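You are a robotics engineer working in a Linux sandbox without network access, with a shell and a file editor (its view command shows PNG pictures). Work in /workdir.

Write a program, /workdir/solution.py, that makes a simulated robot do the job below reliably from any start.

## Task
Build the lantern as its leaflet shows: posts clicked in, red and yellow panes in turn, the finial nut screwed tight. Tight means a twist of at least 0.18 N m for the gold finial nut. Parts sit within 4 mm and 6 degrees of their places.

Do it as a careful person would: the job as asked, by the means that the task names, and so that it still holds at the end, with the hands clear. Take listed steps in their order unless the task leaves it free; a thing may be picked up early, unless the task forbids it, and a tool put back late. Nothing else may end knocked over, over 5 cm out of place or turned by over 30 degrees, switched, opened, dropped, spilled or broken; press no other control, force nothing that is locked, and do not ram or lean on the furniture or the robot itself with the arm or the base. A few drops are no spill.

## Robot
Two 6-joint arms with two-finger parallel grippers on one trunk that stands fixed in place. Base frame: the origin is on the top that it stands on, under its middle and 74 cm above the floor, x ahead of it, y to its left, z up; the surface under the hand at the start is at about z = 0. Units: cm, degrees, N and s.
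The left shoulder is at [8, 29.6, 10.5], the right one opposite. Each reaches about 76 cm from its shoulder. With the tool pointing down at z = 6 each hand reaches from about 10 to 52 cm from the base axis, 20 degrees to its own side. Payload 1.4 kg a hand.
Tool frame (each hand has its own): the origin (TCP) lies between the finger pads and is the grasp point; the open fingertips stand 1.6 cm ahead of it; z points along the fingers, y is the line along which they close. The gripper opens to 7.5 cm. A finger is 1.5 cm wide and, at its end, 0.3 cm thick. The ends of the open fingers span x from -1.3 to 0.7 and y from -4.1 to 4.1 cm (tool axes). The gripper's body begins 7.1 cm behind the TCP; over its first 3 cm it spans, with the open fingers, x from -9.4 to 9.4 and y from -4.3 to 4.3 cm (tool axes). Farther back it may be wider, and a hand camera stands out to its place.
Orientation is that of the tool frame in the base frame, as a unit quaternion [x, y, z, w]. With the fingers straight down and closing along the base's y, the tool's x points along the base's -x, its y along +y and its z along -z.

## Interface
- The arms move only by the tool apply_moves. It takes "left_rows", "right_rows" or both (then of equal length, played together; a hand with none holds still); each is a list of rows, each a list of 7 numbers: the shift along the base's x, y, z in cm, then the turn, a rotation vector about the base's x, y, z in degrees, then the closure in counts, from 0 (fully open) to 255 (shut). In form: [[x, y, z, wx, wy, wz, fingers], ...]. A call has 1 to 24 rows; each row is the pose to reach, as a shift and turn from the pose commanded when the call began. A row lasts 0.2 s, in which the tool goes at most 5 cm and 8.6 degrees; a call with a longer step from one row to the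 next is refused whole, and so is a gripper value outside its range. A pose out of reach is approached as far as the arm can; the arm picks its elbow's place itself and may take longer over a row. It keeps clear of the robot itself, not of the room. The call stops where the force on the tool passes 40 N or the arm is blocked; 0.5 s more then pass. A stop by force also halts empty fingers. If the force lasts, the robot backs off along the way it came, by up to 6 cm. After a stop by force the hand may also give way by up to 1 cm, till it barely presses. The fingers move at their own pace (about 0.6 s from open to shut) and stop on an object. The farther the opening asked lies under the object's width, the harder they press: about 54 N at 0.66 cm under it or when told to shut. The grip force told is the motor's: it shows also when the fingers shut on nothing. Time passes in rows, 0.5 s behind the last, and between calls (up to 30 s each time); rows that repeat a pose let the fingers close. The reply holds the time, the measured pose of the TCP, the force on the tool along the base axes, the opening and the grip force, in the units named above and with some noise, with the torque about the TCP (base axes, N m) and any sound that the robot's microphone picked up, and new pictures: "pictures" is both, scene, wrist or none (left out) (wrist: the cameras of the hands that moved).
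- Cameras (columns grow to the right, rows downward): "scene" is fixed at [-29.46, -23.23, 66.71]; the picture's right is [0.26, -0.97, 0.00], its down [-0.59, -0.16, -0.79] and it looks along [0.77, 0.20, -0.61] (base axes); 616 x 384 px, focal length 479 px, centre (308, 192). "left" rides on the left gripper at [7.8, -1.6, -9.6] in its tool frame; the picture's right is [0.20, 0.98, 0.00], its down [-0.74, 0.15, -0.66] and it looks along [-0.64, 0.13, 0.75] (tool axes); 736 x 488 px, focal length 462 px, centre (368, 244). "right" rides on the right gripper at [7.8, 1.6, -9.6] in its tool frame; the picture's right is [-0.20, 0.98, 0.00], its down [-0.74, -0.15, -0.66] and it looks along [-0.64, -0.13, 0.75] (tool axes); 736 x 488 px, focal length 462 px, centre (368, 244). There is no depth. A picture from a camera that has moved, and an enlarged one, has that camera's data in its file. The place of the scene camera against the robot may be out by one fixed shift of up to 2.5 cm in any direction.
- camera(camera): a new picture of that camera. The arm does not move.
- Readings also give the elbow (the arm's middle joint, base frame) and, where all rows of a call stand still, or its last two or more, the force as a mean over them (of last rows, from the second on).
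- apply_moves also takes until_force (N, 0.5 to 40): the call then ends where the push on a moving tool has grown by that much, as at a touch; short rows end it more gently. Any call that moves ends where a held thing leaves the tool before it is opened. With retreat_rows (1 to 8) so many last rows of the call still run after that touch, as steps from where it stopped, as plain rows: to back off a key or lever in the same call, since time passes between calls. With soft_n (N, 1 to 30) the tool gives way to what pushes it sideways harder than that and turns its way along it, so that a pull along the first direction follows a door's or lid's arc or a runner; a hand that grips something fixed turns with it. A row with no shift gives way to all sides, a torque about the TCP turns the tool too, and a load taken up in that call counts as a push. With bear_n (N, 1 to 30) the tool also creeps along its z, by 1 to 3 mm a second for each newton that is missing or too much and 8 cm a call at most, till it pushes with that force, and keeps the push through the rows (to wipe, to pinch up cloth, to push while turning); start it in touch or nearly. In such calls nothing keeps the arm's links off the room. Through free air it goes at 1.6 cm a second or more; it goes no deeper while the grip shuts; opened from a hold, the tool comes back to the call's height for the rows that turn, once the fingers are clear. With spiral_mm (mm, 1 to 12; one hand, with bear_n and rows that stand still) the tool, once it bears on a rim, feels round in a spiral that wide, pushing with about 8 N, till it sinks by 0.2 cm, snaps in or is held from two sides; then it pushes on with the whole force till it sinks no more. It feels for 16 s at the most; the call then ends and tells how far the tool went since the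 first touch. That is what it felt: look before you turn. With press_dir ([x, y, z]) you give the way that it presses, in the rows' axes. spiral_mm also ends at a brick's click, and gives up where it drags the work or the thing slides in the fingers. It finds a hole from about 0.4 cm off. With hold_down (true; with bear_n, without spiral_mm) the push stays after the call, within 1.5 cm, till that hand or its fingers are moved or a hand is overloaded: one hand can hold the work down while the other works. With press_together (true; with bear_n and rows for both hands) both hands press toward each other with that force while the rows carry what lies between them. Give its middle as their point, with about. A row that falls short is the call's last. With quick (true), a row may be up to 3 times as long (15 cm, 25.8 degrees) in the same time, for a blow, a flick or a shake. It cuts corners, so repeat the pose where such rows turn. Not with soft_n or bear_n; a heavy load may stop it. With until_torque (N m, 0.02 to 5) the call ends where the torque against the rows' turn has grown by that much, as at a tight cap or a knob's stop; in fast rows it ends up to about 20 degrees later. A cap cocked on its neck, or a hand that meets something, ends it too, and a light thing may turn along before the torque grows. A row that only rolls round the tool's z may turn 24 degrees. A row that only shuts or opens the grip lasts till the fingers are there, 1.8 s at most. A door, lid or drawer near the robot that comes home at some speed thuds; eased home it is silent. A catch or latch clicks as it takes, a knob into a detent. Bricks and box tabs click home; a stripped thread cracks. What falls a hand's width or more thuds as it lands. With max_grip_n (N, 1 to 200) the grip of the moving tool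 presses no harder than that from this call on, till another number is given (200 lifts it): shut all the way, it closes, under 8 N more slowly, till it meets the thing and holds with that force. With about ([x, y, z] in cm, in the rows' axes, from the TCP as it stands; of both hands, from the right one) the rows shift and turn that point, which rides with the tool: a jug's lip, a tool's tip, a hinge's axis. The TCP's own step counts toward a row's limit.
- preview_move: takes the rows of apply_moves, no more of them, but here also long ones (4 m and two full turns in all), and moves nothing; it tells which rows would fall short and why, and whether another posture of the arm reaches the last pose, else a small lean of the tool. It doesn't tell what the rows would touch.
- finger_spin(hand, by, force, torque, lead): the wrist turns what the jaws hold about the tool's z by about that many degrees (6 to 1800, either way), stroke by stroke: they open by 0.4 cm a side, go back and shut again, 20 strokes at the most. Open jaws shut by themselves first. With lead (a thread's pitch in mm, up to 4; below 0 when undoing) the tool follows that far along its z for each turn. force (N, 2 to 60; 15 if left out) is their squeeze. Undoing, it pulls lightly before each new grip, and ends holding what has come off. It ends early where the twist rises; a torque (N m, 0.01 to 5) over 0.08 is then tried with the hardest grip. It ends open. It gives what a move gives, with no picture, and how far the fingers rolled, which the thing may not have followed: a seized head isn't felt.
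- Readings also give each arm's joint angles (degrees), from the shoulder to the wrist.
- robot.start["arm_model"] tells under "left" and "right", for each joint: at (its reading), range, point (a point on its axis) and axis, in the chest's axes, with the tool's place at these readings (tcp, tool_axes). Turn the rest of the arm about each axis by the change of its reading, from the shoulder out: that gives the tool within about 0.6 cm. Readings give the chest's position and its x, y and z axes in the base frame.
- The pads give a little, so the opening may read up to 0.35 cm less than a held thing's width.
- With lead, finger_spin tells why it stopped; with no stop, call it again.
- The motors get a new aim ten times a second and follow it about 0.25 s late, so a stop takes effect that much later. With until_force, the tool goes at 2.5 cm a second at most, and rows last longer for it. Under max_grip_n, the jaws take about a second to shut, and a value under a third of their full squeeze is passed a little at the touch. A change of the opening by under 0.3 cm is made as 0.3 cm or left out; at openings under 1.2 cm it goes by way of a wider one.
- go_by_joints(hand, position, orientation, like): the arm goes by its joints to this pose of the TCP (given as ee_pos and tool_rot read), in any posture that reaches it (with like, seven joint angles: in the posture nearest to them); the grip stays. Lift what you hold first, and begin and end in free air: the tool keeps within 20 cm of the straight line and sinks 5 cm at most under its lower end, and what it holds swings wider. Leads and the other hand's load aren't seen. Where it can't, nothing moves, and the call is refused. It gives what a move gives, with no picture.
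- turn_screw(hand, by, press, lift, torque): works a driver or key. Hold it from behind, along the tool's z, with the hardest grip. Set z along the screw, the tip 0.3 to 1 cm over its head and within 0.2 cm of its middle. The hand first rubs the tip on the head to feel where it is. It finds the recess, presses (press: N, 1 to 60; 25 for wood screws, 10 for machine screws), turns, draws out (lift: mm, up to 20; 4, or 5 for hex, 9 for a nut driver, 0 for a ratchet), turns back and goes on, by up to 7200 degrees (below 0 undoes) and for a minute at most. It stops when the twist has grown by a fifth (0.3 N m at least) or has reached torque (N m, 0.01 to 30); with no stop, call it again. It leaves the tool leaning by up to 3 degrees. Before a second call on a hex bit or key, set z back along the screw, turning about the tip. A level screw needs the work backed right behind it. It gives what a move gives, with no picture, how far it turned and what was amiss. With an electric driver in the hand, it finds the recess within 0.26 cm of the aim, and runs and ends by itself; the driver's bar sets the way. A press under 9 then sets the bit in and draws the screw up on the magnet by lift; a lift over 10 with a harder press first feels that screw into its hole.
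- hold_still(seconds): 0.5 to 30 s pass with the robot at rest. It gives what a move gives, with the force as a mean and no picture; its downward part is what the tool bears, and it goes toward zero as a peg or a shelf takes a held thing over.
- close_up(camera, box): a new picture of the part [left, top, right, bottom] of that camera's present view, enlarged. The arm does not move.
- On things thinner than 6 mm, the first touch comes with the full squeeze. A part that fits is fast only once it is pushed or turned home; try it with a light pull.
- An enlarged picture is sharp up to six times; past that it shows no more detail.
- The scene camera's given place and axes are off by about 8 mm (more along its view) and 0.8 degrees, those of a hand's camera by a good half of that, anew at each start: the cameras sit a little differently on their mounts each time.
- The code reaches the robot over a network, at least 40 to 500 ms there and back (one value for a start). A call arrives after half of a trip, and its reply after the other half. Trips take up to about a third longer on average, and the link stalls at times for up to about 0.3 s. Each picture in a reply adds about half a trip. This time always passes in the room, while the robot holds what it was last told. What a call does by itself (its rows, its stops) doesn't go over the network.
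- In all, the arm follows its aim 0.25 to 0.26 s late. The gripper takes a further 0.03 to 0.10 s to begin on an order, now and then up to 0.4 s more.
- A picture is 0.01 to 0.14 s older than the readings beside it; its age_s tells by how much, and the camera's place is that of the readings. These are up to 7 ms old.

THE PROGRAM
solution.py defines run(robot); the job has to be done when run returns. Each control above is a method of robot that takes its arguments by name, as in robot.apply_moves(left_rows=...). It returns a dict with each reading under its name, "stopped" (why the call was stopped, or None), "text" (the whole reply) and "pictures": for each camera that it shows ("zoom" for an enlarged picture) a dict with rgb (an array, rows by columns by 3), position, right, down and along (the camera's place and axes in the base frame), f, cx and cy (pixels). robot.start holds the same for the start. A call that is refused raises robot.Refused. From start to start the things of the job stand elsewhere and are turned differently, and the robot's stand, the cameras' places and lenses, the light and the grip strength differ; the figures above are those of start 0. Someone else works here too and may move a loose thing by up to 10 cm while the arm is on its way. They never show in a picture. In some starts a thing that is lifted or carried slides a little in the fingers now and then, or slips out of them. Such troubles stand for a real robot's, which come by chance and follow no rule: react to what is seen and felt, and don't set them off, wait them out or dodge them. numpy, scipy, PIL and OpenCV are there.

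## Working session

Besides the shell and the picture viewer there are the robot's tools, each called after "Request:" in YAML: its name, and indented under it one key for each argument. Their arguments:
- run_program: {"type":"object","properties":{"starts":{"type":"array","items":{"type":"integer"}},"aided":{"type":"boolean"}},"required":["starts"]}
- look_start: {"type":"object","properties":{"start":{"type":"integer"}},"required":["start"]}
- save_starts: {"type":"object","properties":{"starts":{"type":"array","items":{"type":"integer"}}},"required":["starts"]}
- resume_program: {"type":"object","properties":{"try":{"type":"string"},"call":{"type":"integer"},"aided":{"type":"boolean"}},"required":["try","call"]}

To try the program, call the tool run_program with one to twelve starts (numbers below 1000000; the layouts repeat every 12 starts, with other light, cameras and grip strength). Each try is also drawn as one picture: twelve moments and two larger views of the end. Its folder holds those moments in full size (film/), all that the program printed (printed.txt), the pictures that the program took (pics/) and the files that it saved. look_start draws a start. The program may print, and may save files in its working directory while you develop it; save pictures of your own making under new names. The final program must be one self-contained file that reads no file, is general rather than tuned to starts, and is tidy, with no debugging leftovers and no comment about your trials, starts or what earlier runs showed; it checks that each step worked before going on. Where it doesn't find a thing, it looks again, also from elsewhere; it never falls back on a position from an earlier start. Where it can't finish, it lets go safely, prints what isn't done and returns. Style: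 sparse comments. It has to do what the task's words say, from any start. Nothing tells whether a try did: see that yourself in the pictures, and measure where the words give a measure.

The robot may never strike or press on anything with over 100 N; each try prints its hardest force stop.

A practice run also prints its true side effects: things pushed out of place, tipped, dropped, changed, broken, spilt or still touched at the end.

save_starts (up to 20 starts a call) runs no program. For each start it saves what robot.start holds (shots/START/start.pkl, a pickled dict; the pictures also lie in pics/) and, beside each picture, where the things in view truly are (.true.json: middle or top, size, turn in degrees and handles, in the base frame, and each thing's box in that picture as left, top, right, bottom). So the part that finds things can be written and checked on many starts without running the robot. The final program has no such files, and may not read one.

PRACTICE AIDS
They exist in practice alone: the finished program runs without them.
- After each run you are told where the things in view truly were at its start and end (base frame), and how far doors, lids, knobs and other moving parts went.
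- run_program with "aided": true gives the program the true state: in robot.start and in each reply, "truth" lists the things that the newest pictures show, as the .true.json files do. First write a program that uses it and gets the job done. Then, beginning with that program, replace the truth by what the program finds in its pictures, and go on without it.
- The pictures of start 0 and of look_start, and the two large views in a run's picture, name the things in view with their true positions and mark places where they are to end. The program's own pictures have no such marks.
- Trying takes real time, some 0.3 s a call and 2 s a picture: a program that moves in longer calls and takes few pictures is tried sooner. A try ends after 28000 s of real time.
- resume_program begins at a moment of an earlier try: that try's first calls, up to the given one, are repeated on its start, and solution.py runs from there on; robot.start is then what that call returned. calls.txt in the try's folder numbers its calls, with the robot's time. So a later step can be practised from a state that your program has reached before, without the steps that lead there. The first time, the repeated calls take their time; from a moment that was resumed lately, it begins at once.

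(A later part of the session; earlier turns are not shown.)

```bash
cd /workdir; wc -l src/*.py; cat src/a_kin.py
```

```text
  145 src/a_kin.py
   80 src/b_shapes.py
  304 src/c_vision.py
  404 src/d_arm.py
  115 src/e_find.py
  186 src/e_plan.py
  208 src/f_survey.py
  488 src/g_job.py
   11 src/h_run.py
 1941 total
from collections import Counter, namedtuple

import numpy as np
import cv2
from scipy.optimize import least_squares
from scipy.sparse.csgraph import dijkstra
from scipy.spatial import ConvexHull
from scipy.spatial.distance import cdist
from scipy.spatial.transform import Rotation

HANDS = ("left", "right")
UP = np.array([0., 0., 1.])
DOWN = np.diag([-1., 1., -1.])
rad, deg, norm = np.radians, np.degrees, np.linalg.norm


class Trouble(Exception):
    """A step did not work."""


# ---------------------------------------------------------------- geometry

def turn(axis, a):
    a = np.asarray(a, float)
    R = np.zeros(a.shape + (3, 3))
    i, j = (axis + 1) % 3, (axis + 2) % 3
    R[..., axis, axis] = 1
    R[..., i, i] = R[..., j, j] = np.cos(a)
    R[..., j, i] = np.sin(a)
    R[..., i, j] = -np.sin(a)
    return R


def rx(d):
    return turn(0, rad(d))


def ry(d):
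    return turn(1, rad(d))


def rz(d):
    return turn(2, rad(d))


def pose(p=(0, 0, 0), R=np.eye(3)):
    p = np.asarray(p, float)
    T = np.zeros(np.broadcast_shapes(p.shape[:-1], R.shape[:-2]) + (4, 4))
    T[..., :3, :3], T[..., :3, 3], T[..., 3, 3] = R, p, 1
    return T


def inv(T):
    Rt = np.swapaxes(T[..., :3, :3], -1, -2)
    return pose(-(Rt @ T[..., :3, 3:])[..., 0], Rt)


def apply(T, P):
    return np.asarray(P, float) @ np.swapaxes(T[..., :3, :3], -1, -2) + (T[..., None, :3, 3] if T.ndim > 2 else T[:3, 3])


def expm(w):
    return Rotation.from_rotvec(w).as_matrix()


def logm(R):
    return Rotation.from_matrix(R).as_rotvec()


def unit(v):
    v = np.asarray(v, float)
    return v / np.maximum(norm(v, axis=-1, keepdims=True), 1e-9)


def shifted(T, d):
    return pose(T[..., :3, 3] + np.asarray(d, float), T[..., :3, :3])


def orbit(T, centre, degrees):
    """The pose turned about an upright axis."""
    return pose(centre, rz(degrees)) @ shifted(T, -centre)


def angle(a, b):
    return deg(np.arctan2(norm(np.cross(a, b)), np.dot(a, b)))


def heading(v):
    return deg(np.arctan2(v[..., 1], v[..., 0]))


def apart(A, B):
    return norm(A[:3, 3] - B[:3, 3]), deg(norm(logm(A[:3, :3].T @ B[:3, :3])))


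def line(A, B, n):
    s = np.arange(1, n + 1)[:, None] / n
    return pose(A[:3, 3] + s * (B[:3, 3] - A[:3, 3]), expm(s * logm(B[:3, :3] @ A[:3, :3].T)) @ A[:3, :3])


def pointing(head, lean):
    """Tool axes with level jaws, the fingers leaning from straight down toward the heading."""
    return rz(head) @ ry(-np.asarray(lean, float)) @ DOWN


# -------------------------------------------------------------- kinematics

SHOULDER, UPPER, FORE, BEND, WRIST = 2.0, 26.41, 25.22, rad(13.74), 7.41
WRIST_IN_TOOL = np.array([-4.406, 0, -16.62])
LEVEL = np.array([[0., 0, 1], [0, 1, 0], [-1, 0, 0]])
LOW = rad([-145, -88, 2, -88, -88, -118])
HIGH = rad([145, 118, 175, 88, 88, 118])


def forward(root, q):
    """Tool pose, and the places of shoulder, elbow, pitch joint and wrist."""
    q = np.moveaxis(q, -1, 0)
    fore = q[1] + q[2] - np.pi / 2
    pitch = fore + q[3]
    one = np.ones_like(pitch)
    r = np.cumsum([SHOULDER * one, UPPER * np.sin(q[1]), FORE * np.cos(fore - BEND), WRIST * np.cos(pitch)], 0)
    z = np.cumsum([0 * one, UPPER * np.cos(q[1]), -FORE * np.sin(fore - BEND), -WRIST * np.sin(pitch)], 0)
    joints = np.stack([r * np.cos(q[0]), r * np.sin(q[0]), z], -1) + root
    R = turn(2, q[0]) @ turn(1, pitch) @ turn(2, q[4]) @ turn(0, q[5]) @ LEVEL
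    return pose(joints[3] - R @ WRIST_IN_TOOL, R), joints


def inverse(root, T, zero=0):
    """Joint angles, and the room left to the nearest limit in degrees (below 0: out of reach)."""
    R = T[..., :3, :3]
    W = T[..., :3, 3] + R @ WRIST_IN_TOOL - root
    yaw = np.arctan2(W[..., 1], W[..., 0])
    M = turn(2, -yaw) @ R @ LEVEL.T
    pitch = np.arctan2(-M[..., 2, 0], M[..., 0, 0])
    pitch = np.where(pitch < -np.pi / 2, pitch + 2 * np.pi, pitch)
    reach = np.hypot(W[..., 0], W[..., 1])
    r, z = reach - SHOULDER - WRIST * np.cos(pitch), W[..., 2] + WRIST * np.sin(pitch)
    d = np.hypot(r, z)
    knee = np.arccos(np.clip((d * d - UPPER ** 2 - FORE ** 2) / (2 * UPPER * FORE), -1, 1))
    lift = np.arctan2(r, z) - np.arctan2(FORE * np.sin(knee), UPPER + FORE * np.cos(knee))
    elbow = knee + BEND
    q = np.stack([yaw, lift, elbow, pitch - lift - elbow + np.pi / 2, np.arcsin(np.clip(M[..., 1, 0], -1, 1)),
                  np.arctan2(-M[..., 1, 2], M[..., 1, 1])], -1) - zero
    room = deg(np.minimum(q - LOW, HIGH - q).min(-1))
    return q, np.minimum(room, np.minimum(5 * (UPPER + FORE - 0.3 - d), 3 * (reach - 6)))
```

```bash
cd /workdir; cat src/d_arm.py
```

```text
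# ------------------------------------------------------------ keeping clear

# Upright bodies of each thing: half sizes in x and y, bottom, top, corner radius.
BULK = {
    "base": [(9.2, 9.2, 0, DECK, 9.2), (0.4, 0.4, 0, 14.3, 0.4)],
    "roof": [(9.2, 9.2, 0, 1.5, 9.2), (5.5, 5.5, 0, 2.1, 5.5), (3, 3, 0, 2.9, 3), (1.8, 1.8, 0, 3.7, 1.8)],
    "post": [(0.68, 0.68, 0, 9, 0.68)], "red": [(2.55, 0.2, 0, 9.1, 0)], "yellow": [(2.55, 0.2, 0, 9.1, 0)],
    "ring": [(2.07, 2.07, 0, 4.4, 2.07)], "nut": [(1.4, 1.4, 0, 3.7, 1.4)],
    "post rack": [(6, 9.5, 0, 2, 0)], "pane rack": [(8, 9.5, 0, 2, 0)],
    "trunk": [(5.3, 5.3, 0, 11, 5.3), (3, 3, 0, 150, 3)], "shoulder": [(5, 5, 0, 15, 5), (5.5, 10, 0, 1, 0)]}
PANE_BALLS = [(x, 0, z, 0.35) for x in np.linspace(-2.25, 2.25, 6) for z in np.linspace(0.35, 8.7, 8)]
CARGO = {kind: np.array(balls, float) for kind, balls in {
    "post": [(0, 0, z, 0.7) for z in np.linspace(0.7, 8.3, 9)], "red": PANE_BALLS, "yellow": PANE_BALLS,
    "ring": [(*p, 1) for p in lathe([(1, 1.2), (3.4, 1.2)], 6)], "nut": [(0, 0, 1, 1.5), (0, 0, 2.5, 1.2)],
    "roof": [(*p, 0.8) for p in np.r_[lathe([(0.7, 8.4)], 30), lathe([(0.7, 5.5), (0.7, 2.5)], 12)]]}.items()}
FINGER_BALLS = np.array([
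    (x, t / 2, z, max(t / 2, 0.25)) for z, back, front, t, n in [
        (1.35, -0.6, 0.3, 0.35, 3), (0.8, -1.1, 0.45, 0.45, 3), (0.2, -1.7, 0.45, 0.55, 4), (-0.5, -2.4, 0.35, 0.7, 4),
        (-1.3, -3.1, 0.2, 0.9, 4), (-2.2, -4, 0, 1.2, 4), (-3.2, -5, -0.2, 1.5, 4), (-4.3, -6.3, -0.4, 1.9, 4),
        (-5.6, -8.8, -0.6, 2.2, 5)] for x in np.linspace(back, front, n)])
HAND_BALLS = np.array([(x, y, -7.9, 1.7) for x in (-8, -5.6, -3.2, -0.8) for y in (-5, -2.6, 0, 2.6, 5)]
                      + [(-4.4, 0, z, 3.5) for z in (-11, -14, -17, -20)] + [(x, 0, -12, 1.5) for x in (1, 3.5, 6)])
EASY = rad([(-88, -50, 40, 5, -64, -111), (88, 50, 150, 82, 64, 111)])
LEVER = np.array([45, 42, 35, 22, 18, 12])


def gap_to(thing, P):
    """Distance of points from a thing's bodies."""
    X = np.abs(apply(inv(thing.world()), P.reshape(-1, 3)) + (0, 0, 100)) - (0, 0, 100)
    best = np.full(len(X), 99.)
    for hx, hy, z0, z1, r in BULK[thing.kind]:
        a, b = X[:, 0] - hx + r, X[:, 1] - hy + r
        side = np.hypot(np.maximum(a, 0), np.maximum(b, 0)) + np.minimum(np.maximum(a, b), 0) - r
        end = np.maximum(z0 - X[:, 2], X[:, 2] - z1)
        best = np.minimum(best, np.hypot(np.maximum(side, 0), np.maximum(end, 0)) + np.minimum(np.maximum(side, end), 0))
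    return best.reshape(P.shape[:-1])


def extent(things):
    """Corners of boxes round the things."""
    return np.concatenate([apply(t.world(), block(2 * hx, 2 * hy, z0, z1)) for t in things for hx, hy, z0, z1, _ in BULK[t.kind]])


def fence_round(points):
    return ConvexHull(np.asarray(points)[:, :2]).equations


class Room:
    """What is known to stand about, and the fences within which nothing else does."""

    def __init__(self, robot):
        self.arms = [Arm(robot, name, self) for name in HANDS]
        self.left, self.right = self.arms
        self.things, self.lost, self.seats = [], [], []
        self.fixed = [Node("trunk", np.eye(4))] + [Node("shoulder", pose(arm.root * (1, 1, 0))) for arm in self.arms]
        self.home = []
        for arm in self.arms:
            P, r = arm.balls(arm.q[None])
            self.home.append(np.concatenate([P[0] + r[:, None] * d for d in lathe([(0, 1)], 8)]))
        self.home = np.concatenate(self.home)
        self.kit, self.floor = np.zeros((0, 3)), 14.3
        self.widen([])

    def widen(self, things):
        """Takes the ground under these things into the fences."""
        for thing in things:
            hx, hy, _, _, r = BULK[thing.kind][0]
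            rim = lathe([(0, r + 2.5)], 12) if r else rounded(2 * hx + 5, 2 * hy + 5, 2.5, 0, 1)
            self.kit = np.r_[self.kit, apply(thing.world(), rim)]
        low = self.home[self.home[:, 2] < 20]
        self.low_fence = fence_round(np.r_[self.kit, low[low[:, 0] > 25], block(20, 52, 0, 1, (2, 0))])
        self.sides = self.kit[:, 1].min(initial=-42), self.kit[:, 1].max(initial=42)
        self.high_fence = fence_round(np.r_[self.kit, self.home, block(30, 78, 0, 1), block(1, 50, 0, 1, (58, 0))])

    def of(self, *kinds):
        return [t for t in self.things if t.kind in kinds]

    def family(self, thing):
        return [t for t in self.things if thing in t.chain()]

    def lose(self, part):
        """Notes that a part is not where it was thought to be."""
        part.attach(None)
        self.things.remove(part)
        self.lost.append(part)
        self.unseat(part)

    def unseat(self, part):
        for seat in self.seats:
            if seat.part is part:
                seat.part = None

    def other(self, arm):
        return self.right if arm is self.left else self.left

    def in_sight(self):
        return self.things + [n for arm in self.arms for n in (arm.hand, arm.camera, *arm.fingers)]


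# -------------------------------------------------------------------- arms

class Arm:
    """One arm. Its readings differ from the truth: `hand` is the best estimate of the true tool pose."""

    def __init__(self, robot, name, room):
        self.robot, self.name, self.room = robot, name, room
        self.root = np.add(robot.start["arm_model"][name]["point"][0], robot.start["chest position"])
        self.root[2] = robot.start["chest position"][2]
        self.hand = Node("palm", np.eye(4))
        self.fingers = [Node("finger", np.eye(4), self.hand) for _ in range(2)]
        self.zero, self.tool, self.shift, self.skew = np.zeros(6), np.eye(4), np.zeros(3), np.eye(3)
        self.held, self.span, self.closure = None, 0, 0
        self.lens = np.array([robot.start["pictures"][name][k] for k in ("cx", "cy", "f")])
        self.read(robot.start)
        self.command, self.ahead = self.reading.copy(), deg(self.q[0])
        self.mount = inv(self.reading) @ camera_pose(robot.start["pictures"][name])
        self.camera = Node("lens", self.mount, self.hand)
        self.random, self.clicked = np.random.default_rng(1), False

    def read(self, reply):
        get = lambda key: np.array(reply[f"{self.name}_{key}"], float)
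        self.reading = pose(get("ee_pos"), Rotation.from_quat(get("tool_rot")).as_matrix())
        self.width, self.force, self.torque = float(get("width")), get("contact_force"), get("ft_torque")
        self.put(inverse(self.root, self.reading)[0])
        for finger, s in zip(self.fingers, (1, -1)):
            finger.T = pose((0, s * self.width / 2, 0), np.diag([1., s, 1]))

    def put(self, q):
        self.q, self.hand.T = q, self.true(q)[0]

    def true(self, q):
        T, joints = forward(self.root, q + self.zero)
        T = T @ self.tool
        return pose(T[..., :3, 3] + self.shift, self.skew @ T[..., :3, :3]), joints

    def trust(self):
        """Keeps what a fit found about the hand's pose."""
        T = self.true(self.q)[0]
        self.shift = self.shift + self.hand.place - T[:3, 3]
        self.skew = expm(logm(self.hand.T[:3, :3] @ T[:3, :3].T @ self.skew))

    def solve(self, T):
        return inverse(self.root, pose(T[..., :3, 3] - self.shift, self.skew.T @ T[..., :3, :3]) @ inv(self.tool), self.zero)

    def to_read(self, T):
        """What the readings will show when the tool is truly at T."""
        return forward(self.root, self.solve(T)[0])[0]

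    def balls(self, q, width=None, cargo=True):
        """Balls that fill the arm and what it carries; the arm's own big ones come first."""
        T, joints = self.true(q)
        width = self.width if width is None else width
        F = FINGER_BALLS + (0, width / 2, 0, 0)
        local = [[(*self.mount[:3, 3] - 1.2 * self.mount[:3, 2], 2.6)], HAND_BALLS, F, F * (1, -1, 1, 1)]
        if cargo and self.held:
            local.append(np.c_[apply(self.held.T, CARGO[self.held.kind][:, :3]), CARGO[self.held.kind][:, 3]])
        local = np.concatenate(local)
        shoulder, elbow, pitch, wrist = joints
        limbs = [a + s * (b - a) for a, b, ss in ((shoulder, elbow, (0.5, 0.75, 1)), (elbow, pitch, (0.2, 0.4, 0.6, 0.8, 1)),
                                                  (pitch, wrist, (0.5, 1))) for s in ss]
        limbs.append(wrist + 6.5 * unit(np.cross(wrist - pitch, np.cross(UP, shoulder - self.root))))
        P = np.concatenate([np.stack(limbs, -2), apply(T, local[:, :3])], -2)
        return P, np.r_[np.full(len(limbs), 4.), local[:, 3]]

    def clearance(self, q, width=None, cargo=True, skip=(), beside=None):
        """For each posture the room around the arm in cm, less a share that grows away from the fingertips.

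        beside: postures of the other arm to reckon with, if not its present one.
        """
        P, r = self.balls(q, width, cargo)
        room, big = self.room, r > 1.45
        grown = r + 0.8 * big
        gap = P[..., 2] - room.floor
        for thing in room.things + room.fixed:
            if thing not in skip and self.hand not in thing.chain():
                E = extent([thing])
                near = (np.abs(P - (E.max(0) + E.min(0)) / 2) < np.ptp(E, axis=0) / 2 + grown[:, None] + 4).all(-1)
                gap[near] = np.minimum(gap[near], gap_to(thing, P[near]))
        low, high = (-(P[..., :2] @ f[:, :2].T + f[:, 2]).max(-1) for f in (room.low_fence, room.high_fence))
        fence = np.minimum(high, np.maximum(low + np.maximum(P[..., 2] - 8, 0) / 3, P[..., 2] - 21)) + 2
        fence[:, :3] = np.minimum(P[:, :3, 1] - room.sides[0], room.sides[1] - P[:, :3, 1]) - 1.2
        wrist_out = ((P[:, 9] - self.root) * turn(2, q[:, 0])[:, :, 0]).sum(1)
        gap = np.minimum((np.minimum(gap, fence) - grown).min(-1), wrist_out - 6)
        other = room.other(self)
        for posture in [other.q] if beside is None else beside:
            Q, s = other.balls(posture[None])
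            mine, theirs = (np.flatnonzero((k > 1.75) | (np.arange(len(k)) % 4 == 0)) for k in (r, s))
            between = cdist(P[:, mine].reshape(-1, 3), Q[0, theirs]) - s[theirs]
            gap = np.minimum(gap, (between.min(1).reshape(len(q), -1) - r[mine]).min(1) - 2.5)
        return gap

    def connect(self, ends):
        """Postures from one end to the other, clear of everything and high where they can be; or None."""
        tight = np.minimum(self.clearance(ends) - 0.25, 1.5)

        def free(a, b):
            q = a + np.linspace(0, 1, int(norm((b - a) * LEVER) / 1.3) + 2)[:, None] * (b - a)
            need = np.minimum(1.5, (tight + 0.12 * norm((q[:, None] - ends) * LEVER, axis=2)).min(1))
            return all((self.clearance(q[k::3]) > need[k::3]).all() for k in range(min(3, len(q))))

        if norm((ends[1] - ends[0]) * LEVER) < 12 and free(*ends):
            return ends
        for scatter in (0.25, 0.5):
            s = np.clip(self.random.uniform(-0.3, 1.3, (400, 1)), 0, 1)
            q = ends[0] + s * (ends[1] - ends[0]) + self.random.normal(0, scatter, (400, 6)) * self.random.uniform(0.3, 1, (400, 1))
            q = q[((q > LOW + 0.1) & (q < HIGH - 0.1)).all(1) & (np.abs(q[:, 4]) < 1.3) & (q[:, 2] > 0.6)]
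            q = np.r_[ends, q[self.clearance(q) > 2]]
            low = np.clip(16.5 - self.lowest(q), 0, 12) / 3
            cost = (norm((q[:, None] - q) * LEVER, axis=2) + 3) * (1 + np.maximum(low[:, None], low))
            checked = set()
            for _ in range(40):
                before = dijkstra(cost, indices=1, return_predecessors=True)[1]
                if before[0] < 0:
                    break
                path = [0]
                while path[-1] != 1:
                    path.append(before[path[-1]])
                for a, b in zip(path, path[1:]):
                    if (a, b) not in checked and not free(q[a], q[b]):
                        cost[a, b] = cost[b, a] = 0
                        break
                    checked.add((a, b))
                else:
                    return q[path]

    def way_out(self, q):
        """Short steps from a posture to one that is high up and has room around it."""
        way, gap = [q], self.clearance(q[None])[0]
        while len(way) < 25 and (gap < 2.5 or self.lowest(way[-1][None])[0] < 16):
            q = way[-1] + 2 * unit(self.random.normal(size=(80, 6))) / LEVER
            room = deg(np.minimum(q - LOW, HIGH - q).min(1))
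            gaps = np.minimum(self.clearance(q), self.clearance((q + way[-1]) / 2) + 0.2)
            score = np.where((gaps > min(gap - 0.05, 1.5)) & (room > 2), 2 * np.minimum(gaps, 3) + self.lowest(q), -np.inf)
            if not np.isfinite(score.max()):
                break
            way.append(q[np.argmax(score)])
            gap = gaps[np.argmax(score)]
        return np.array(way)

    def route(self, goal):
        path = self.connect(np.array([self.q, goal]))
        if path is None:
            out, back = self.way_out(self.q), self.way_out(goal)
            path = self.connect(np.array([out[-1], back[-1]]))
            if path is None:
                raise Trouble(f"no clear way for the {self.name} arm")
            path = np.r_[out[:-1], path, back[-2::-1]]
        return path

    def play(self, poses, **options):
        """Runs the commanded poses as rows; tells whether all of them ran."""
        for i in range(0, len(poses), 24):
            part = poses[i:i + 24]
            rows = [[*(T[:3, 3] - self.command[:3, 3]).tolist(), *deg(logm(T[:3, :3] @ self.command[:3, :3].T)).tolist(),
                     self.closure] for T in part]
            self.reply = self.robot.apply_moves(**{self.name + "_rows": rows}, **options)
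            for arm in self.room.arms:
                arm.read(self.reply)
            self.clicked |= any(word in self.reply["text"] for word in ("snap", "click"))
            cut = bool(self.reply["stopped"]) or "out of reach" in self.reply["text"]
            cm, degrees = apart(self.reading, part[-1])
            lost = cut or cm > 2.5 or degrees > 8 or "now the measured" in self.reply["text"]
            self.command = self.reading.copy() if lost else part[-1].copy()
            if self.held and self.closure == 255 and self.width < self.span / 2:
                part, self.held = self.held, None
                self.room.lose(part)
                raise Trouble(f"the {part.kind} slipped out of the fingers")
            if cut:
                on_cut(self)  #D
                return False
        return True

    def travel(self, T, midway=None, path=None):
        """Through free air to the true pose T. midway is called before the hand comes down among the things."""
        if apart(self.hand.T, T)[0] > 12:
            self.shift, self.skew = np.zeros(3), np.eye(3)
        goal, room = self.solve(T)
        if room < 0:
            raise Trouble(f"out of the {self.name} arm's reach")
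        path, q = self.route(goal) if path is None else path, []
        path[0], path[-1] = inverse(self.root, self.command)[0], goal
        for a, b in zip(path, path[1:]):
            fine = forward(self.root, a + np.linspace(0, 1, 41)[:, None] * (b - a))[0]
            steps = np.array([apart(A, B) for A, B in zip(fine, fine[1:])]).max(0) * 40
            n = int(max(steps / (3.6, 7.5))) + 1
            q += list(a + np.arange(1, n + 1)[:, None] / n * (b - a))
        k = max(np.flatnonzero(self.lowest(np.array(q)) > 11.5), default=-1) + 1
        poses = forward(self.root, np.array(q))[0]
        for leg, then in ((poses[:k], midway), (poses[k:], None)) if midway and 0 < k < len(q) else ((poses, None),):
            if not self.play(leg):
                raise Trouble(f"the {self.name} arm was stopped on its way")
            if then:
                then()

    def travel_to_one(self, poses, midway=None):
        """To the first of these poses that there is a way to; tells whether there was one."""
        for _ in range(3):
            if not len(poses):
                break
            try:
                path = self.route(self.solve(poses[0])[0])
            except Trouble:
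                poses = poses[norm(poses[:, :3, 3] - poses[0, :3, 3], axis=1) > 8]
            else:
                self.travel(poses[0], midway, path)
                return True
        return False

    def parking(self):
        return pose(self.root * (1, 1, 0) + rz(self.ahead) @ (21, 0, 33), pointing(self.ahead, 45))

    def rise(self):
        """Straight up from the start pose, and into parking."""
        self.slide(pose(self.hand.place * (1, 1, 0) + (0, 0, 18.5), pointing(0, 16)))
        self.park()

    def park(self):
        if apart(self.hand.T, self.parking())[0] > 3:
            self.travel(self.parking())
        if not self.held and self.closure < 255:
            self.jaws(0)

    def slide(self, T, step=1.5, **options):
        """Straight to the true pose T."""
        goal = self.to_read(T)
        cm, degrees = apart(self.command, goal)
        return self.play(line(self.command, goal, int(max(cm / step, degrees / 6)) + 1), **options)

    def nudge(self, d, step=1.5, **options):
        """Shifts the commanded pose."""
        return self.play(line(self.command, shifted(self.command, d), int(norm(d) / step) + 1), **options)

    def swing(self, T, centre, degrees, **options):
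        """Round an upright axis, to the true pose T turned by so many degrees."""
        angles = np.linspace(self.turned(T), degrees, int(abs(degrees - self.turned(T)) / 7) + 2)[1:]
        return self.play(self.to_read(orbit(T, centre, angles)), **options)

    def turned(self, T):
        return deg(logm(self.hand.T[:3, :3] @ T[:3, :3].T)[2])

    def lag(self):
        """How much higher the tool stands than it is told to."""
        return self.reading[2, 3] - self.command[2, 3]

    def settle(self, T, within=0.08, tries=3):
        """To the true pose T, making up for the joints' give."""
        for _ in range(tries):
            goal = self.to_read(T)
            miss, twist = goal[:3, 3] - self.reading[:3, 3], logm(goal[:3, :3] @ self.reading[:3, :3].T)
            if norm(miss) < within and deg(norm(twist)) < 1:
                break
            aim = pose(self.command[:3, 3] + miss, expm(twist) @ self.command[:3, :3])
            self.play(line(self.command, aim, int(max(norm(miss), deg(norm(twist)) / 4)) + 1))

    def jaws(self, width, **options):
        self.closure = int(round(255 * np.clip(1 - width / 7.5, 0, 1)))
        self.play([self.command], **options)

    def look(self, around=None):
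        """A picture from the hand's camera, enlarged round some points if they are given."""
        if around is not None:
            C = apply(inv(self.camera.world()), around)
            uv = self.lens[:2] + self.lens[2] * C[:, :2] / np.maximum(C[:, 2:], 1)
            size = 2 * self.lens[:2]
            half = size / 2 * np.clip(((np.ptp(uv, axis=0) + 30) / size).max(), 0.2, 1)
            middle = np.clip((uv.min(0) + uv.max(0)) / 2, half, size - half)
            if half[0] < 0.4 * size[0]:
                box = np.r_[np.ceil(middle - half), np.floor(middle + half)].astype(int).tolist()
                return View(self.robot.close_up(camera=self.name, box=box)["pictures"]["zoom"], self.camera)
        return View(self.robot.camera(camera=self.name)["pictures"][self.name], self.camera)

    def sees(self, T, points, wide=False):
        """For each pose of the hand, which points are in its picture and not behind its shut or wide open fingers."""
        C = apply(inv(T @ self.camera.T), points)
        u, v = np.moveaxis(self.lens[:2] + self.lens[2] * C[..., :2] / np.maximum(C[..., 2:], 1), -1, 0)
        edge = np.where(np.abs(u - 368) < 85, 410, 140) if wide else np.minimum(150 + np.abs(u - 380), 420)
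        return (C[..., 2] > 3) & (u > 30) & (u < 700) & (v > 30) & (v < edge)

    def lowest(self, q):
        P, r = self.balls(q)
        return (P[..., 2] - r).min(1)

    def lookouts(self, point):
        """Some postures from which the point is in the picture."""
        q = self.random.uniform(*EASY, (30000, 6))
        T = self.true(q)[0]
        seen = (self.sees(T, [point]) | self.sees(T, [point], True))[:, 0]
        return q[seen & (T[:, 2, 3] > 5) & (T[:, 0, 3] > 0) & (norm(T[:, :3, 3] - point, axis=1) < 48)][:2000]

    def viewpoints(self, point, distances=(24, 34), pixel=(368, 120), sway=(90, 20), n=3000):
        """Reachable, clear poses from which the point shows near this pixel."""
        rnd = self.random
        R = (pointing(heading(point - self.root) + rnd.uniform(-100, 100, n), rnd.uniform(-30, 60, n))
             @ turn(0, rnd.normal(0, 0.25, n)))
        uv = (np.array(pixel) + rnd.uniform(-1, 1, (n, 2)) * sway - self.lens[:2]) / self.lens[2]
        sight = apply(self.camera.T, unit(np.c_[uv, np.ones(n)]) * rnd.uniform(*distances, (n, 1)))
        T = pose(point - np.einsum("nij,nj->ni", R, sight), R)
        q, room = self.solve(T)
        ok = (room > 6) & (np.abs(q[:, 4]) < 1.2)
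        T, q = T[ok], q[ok]
        ok = self.clearance(q) > 2 if len(q) else []
        return T[ok], q[ok]
```

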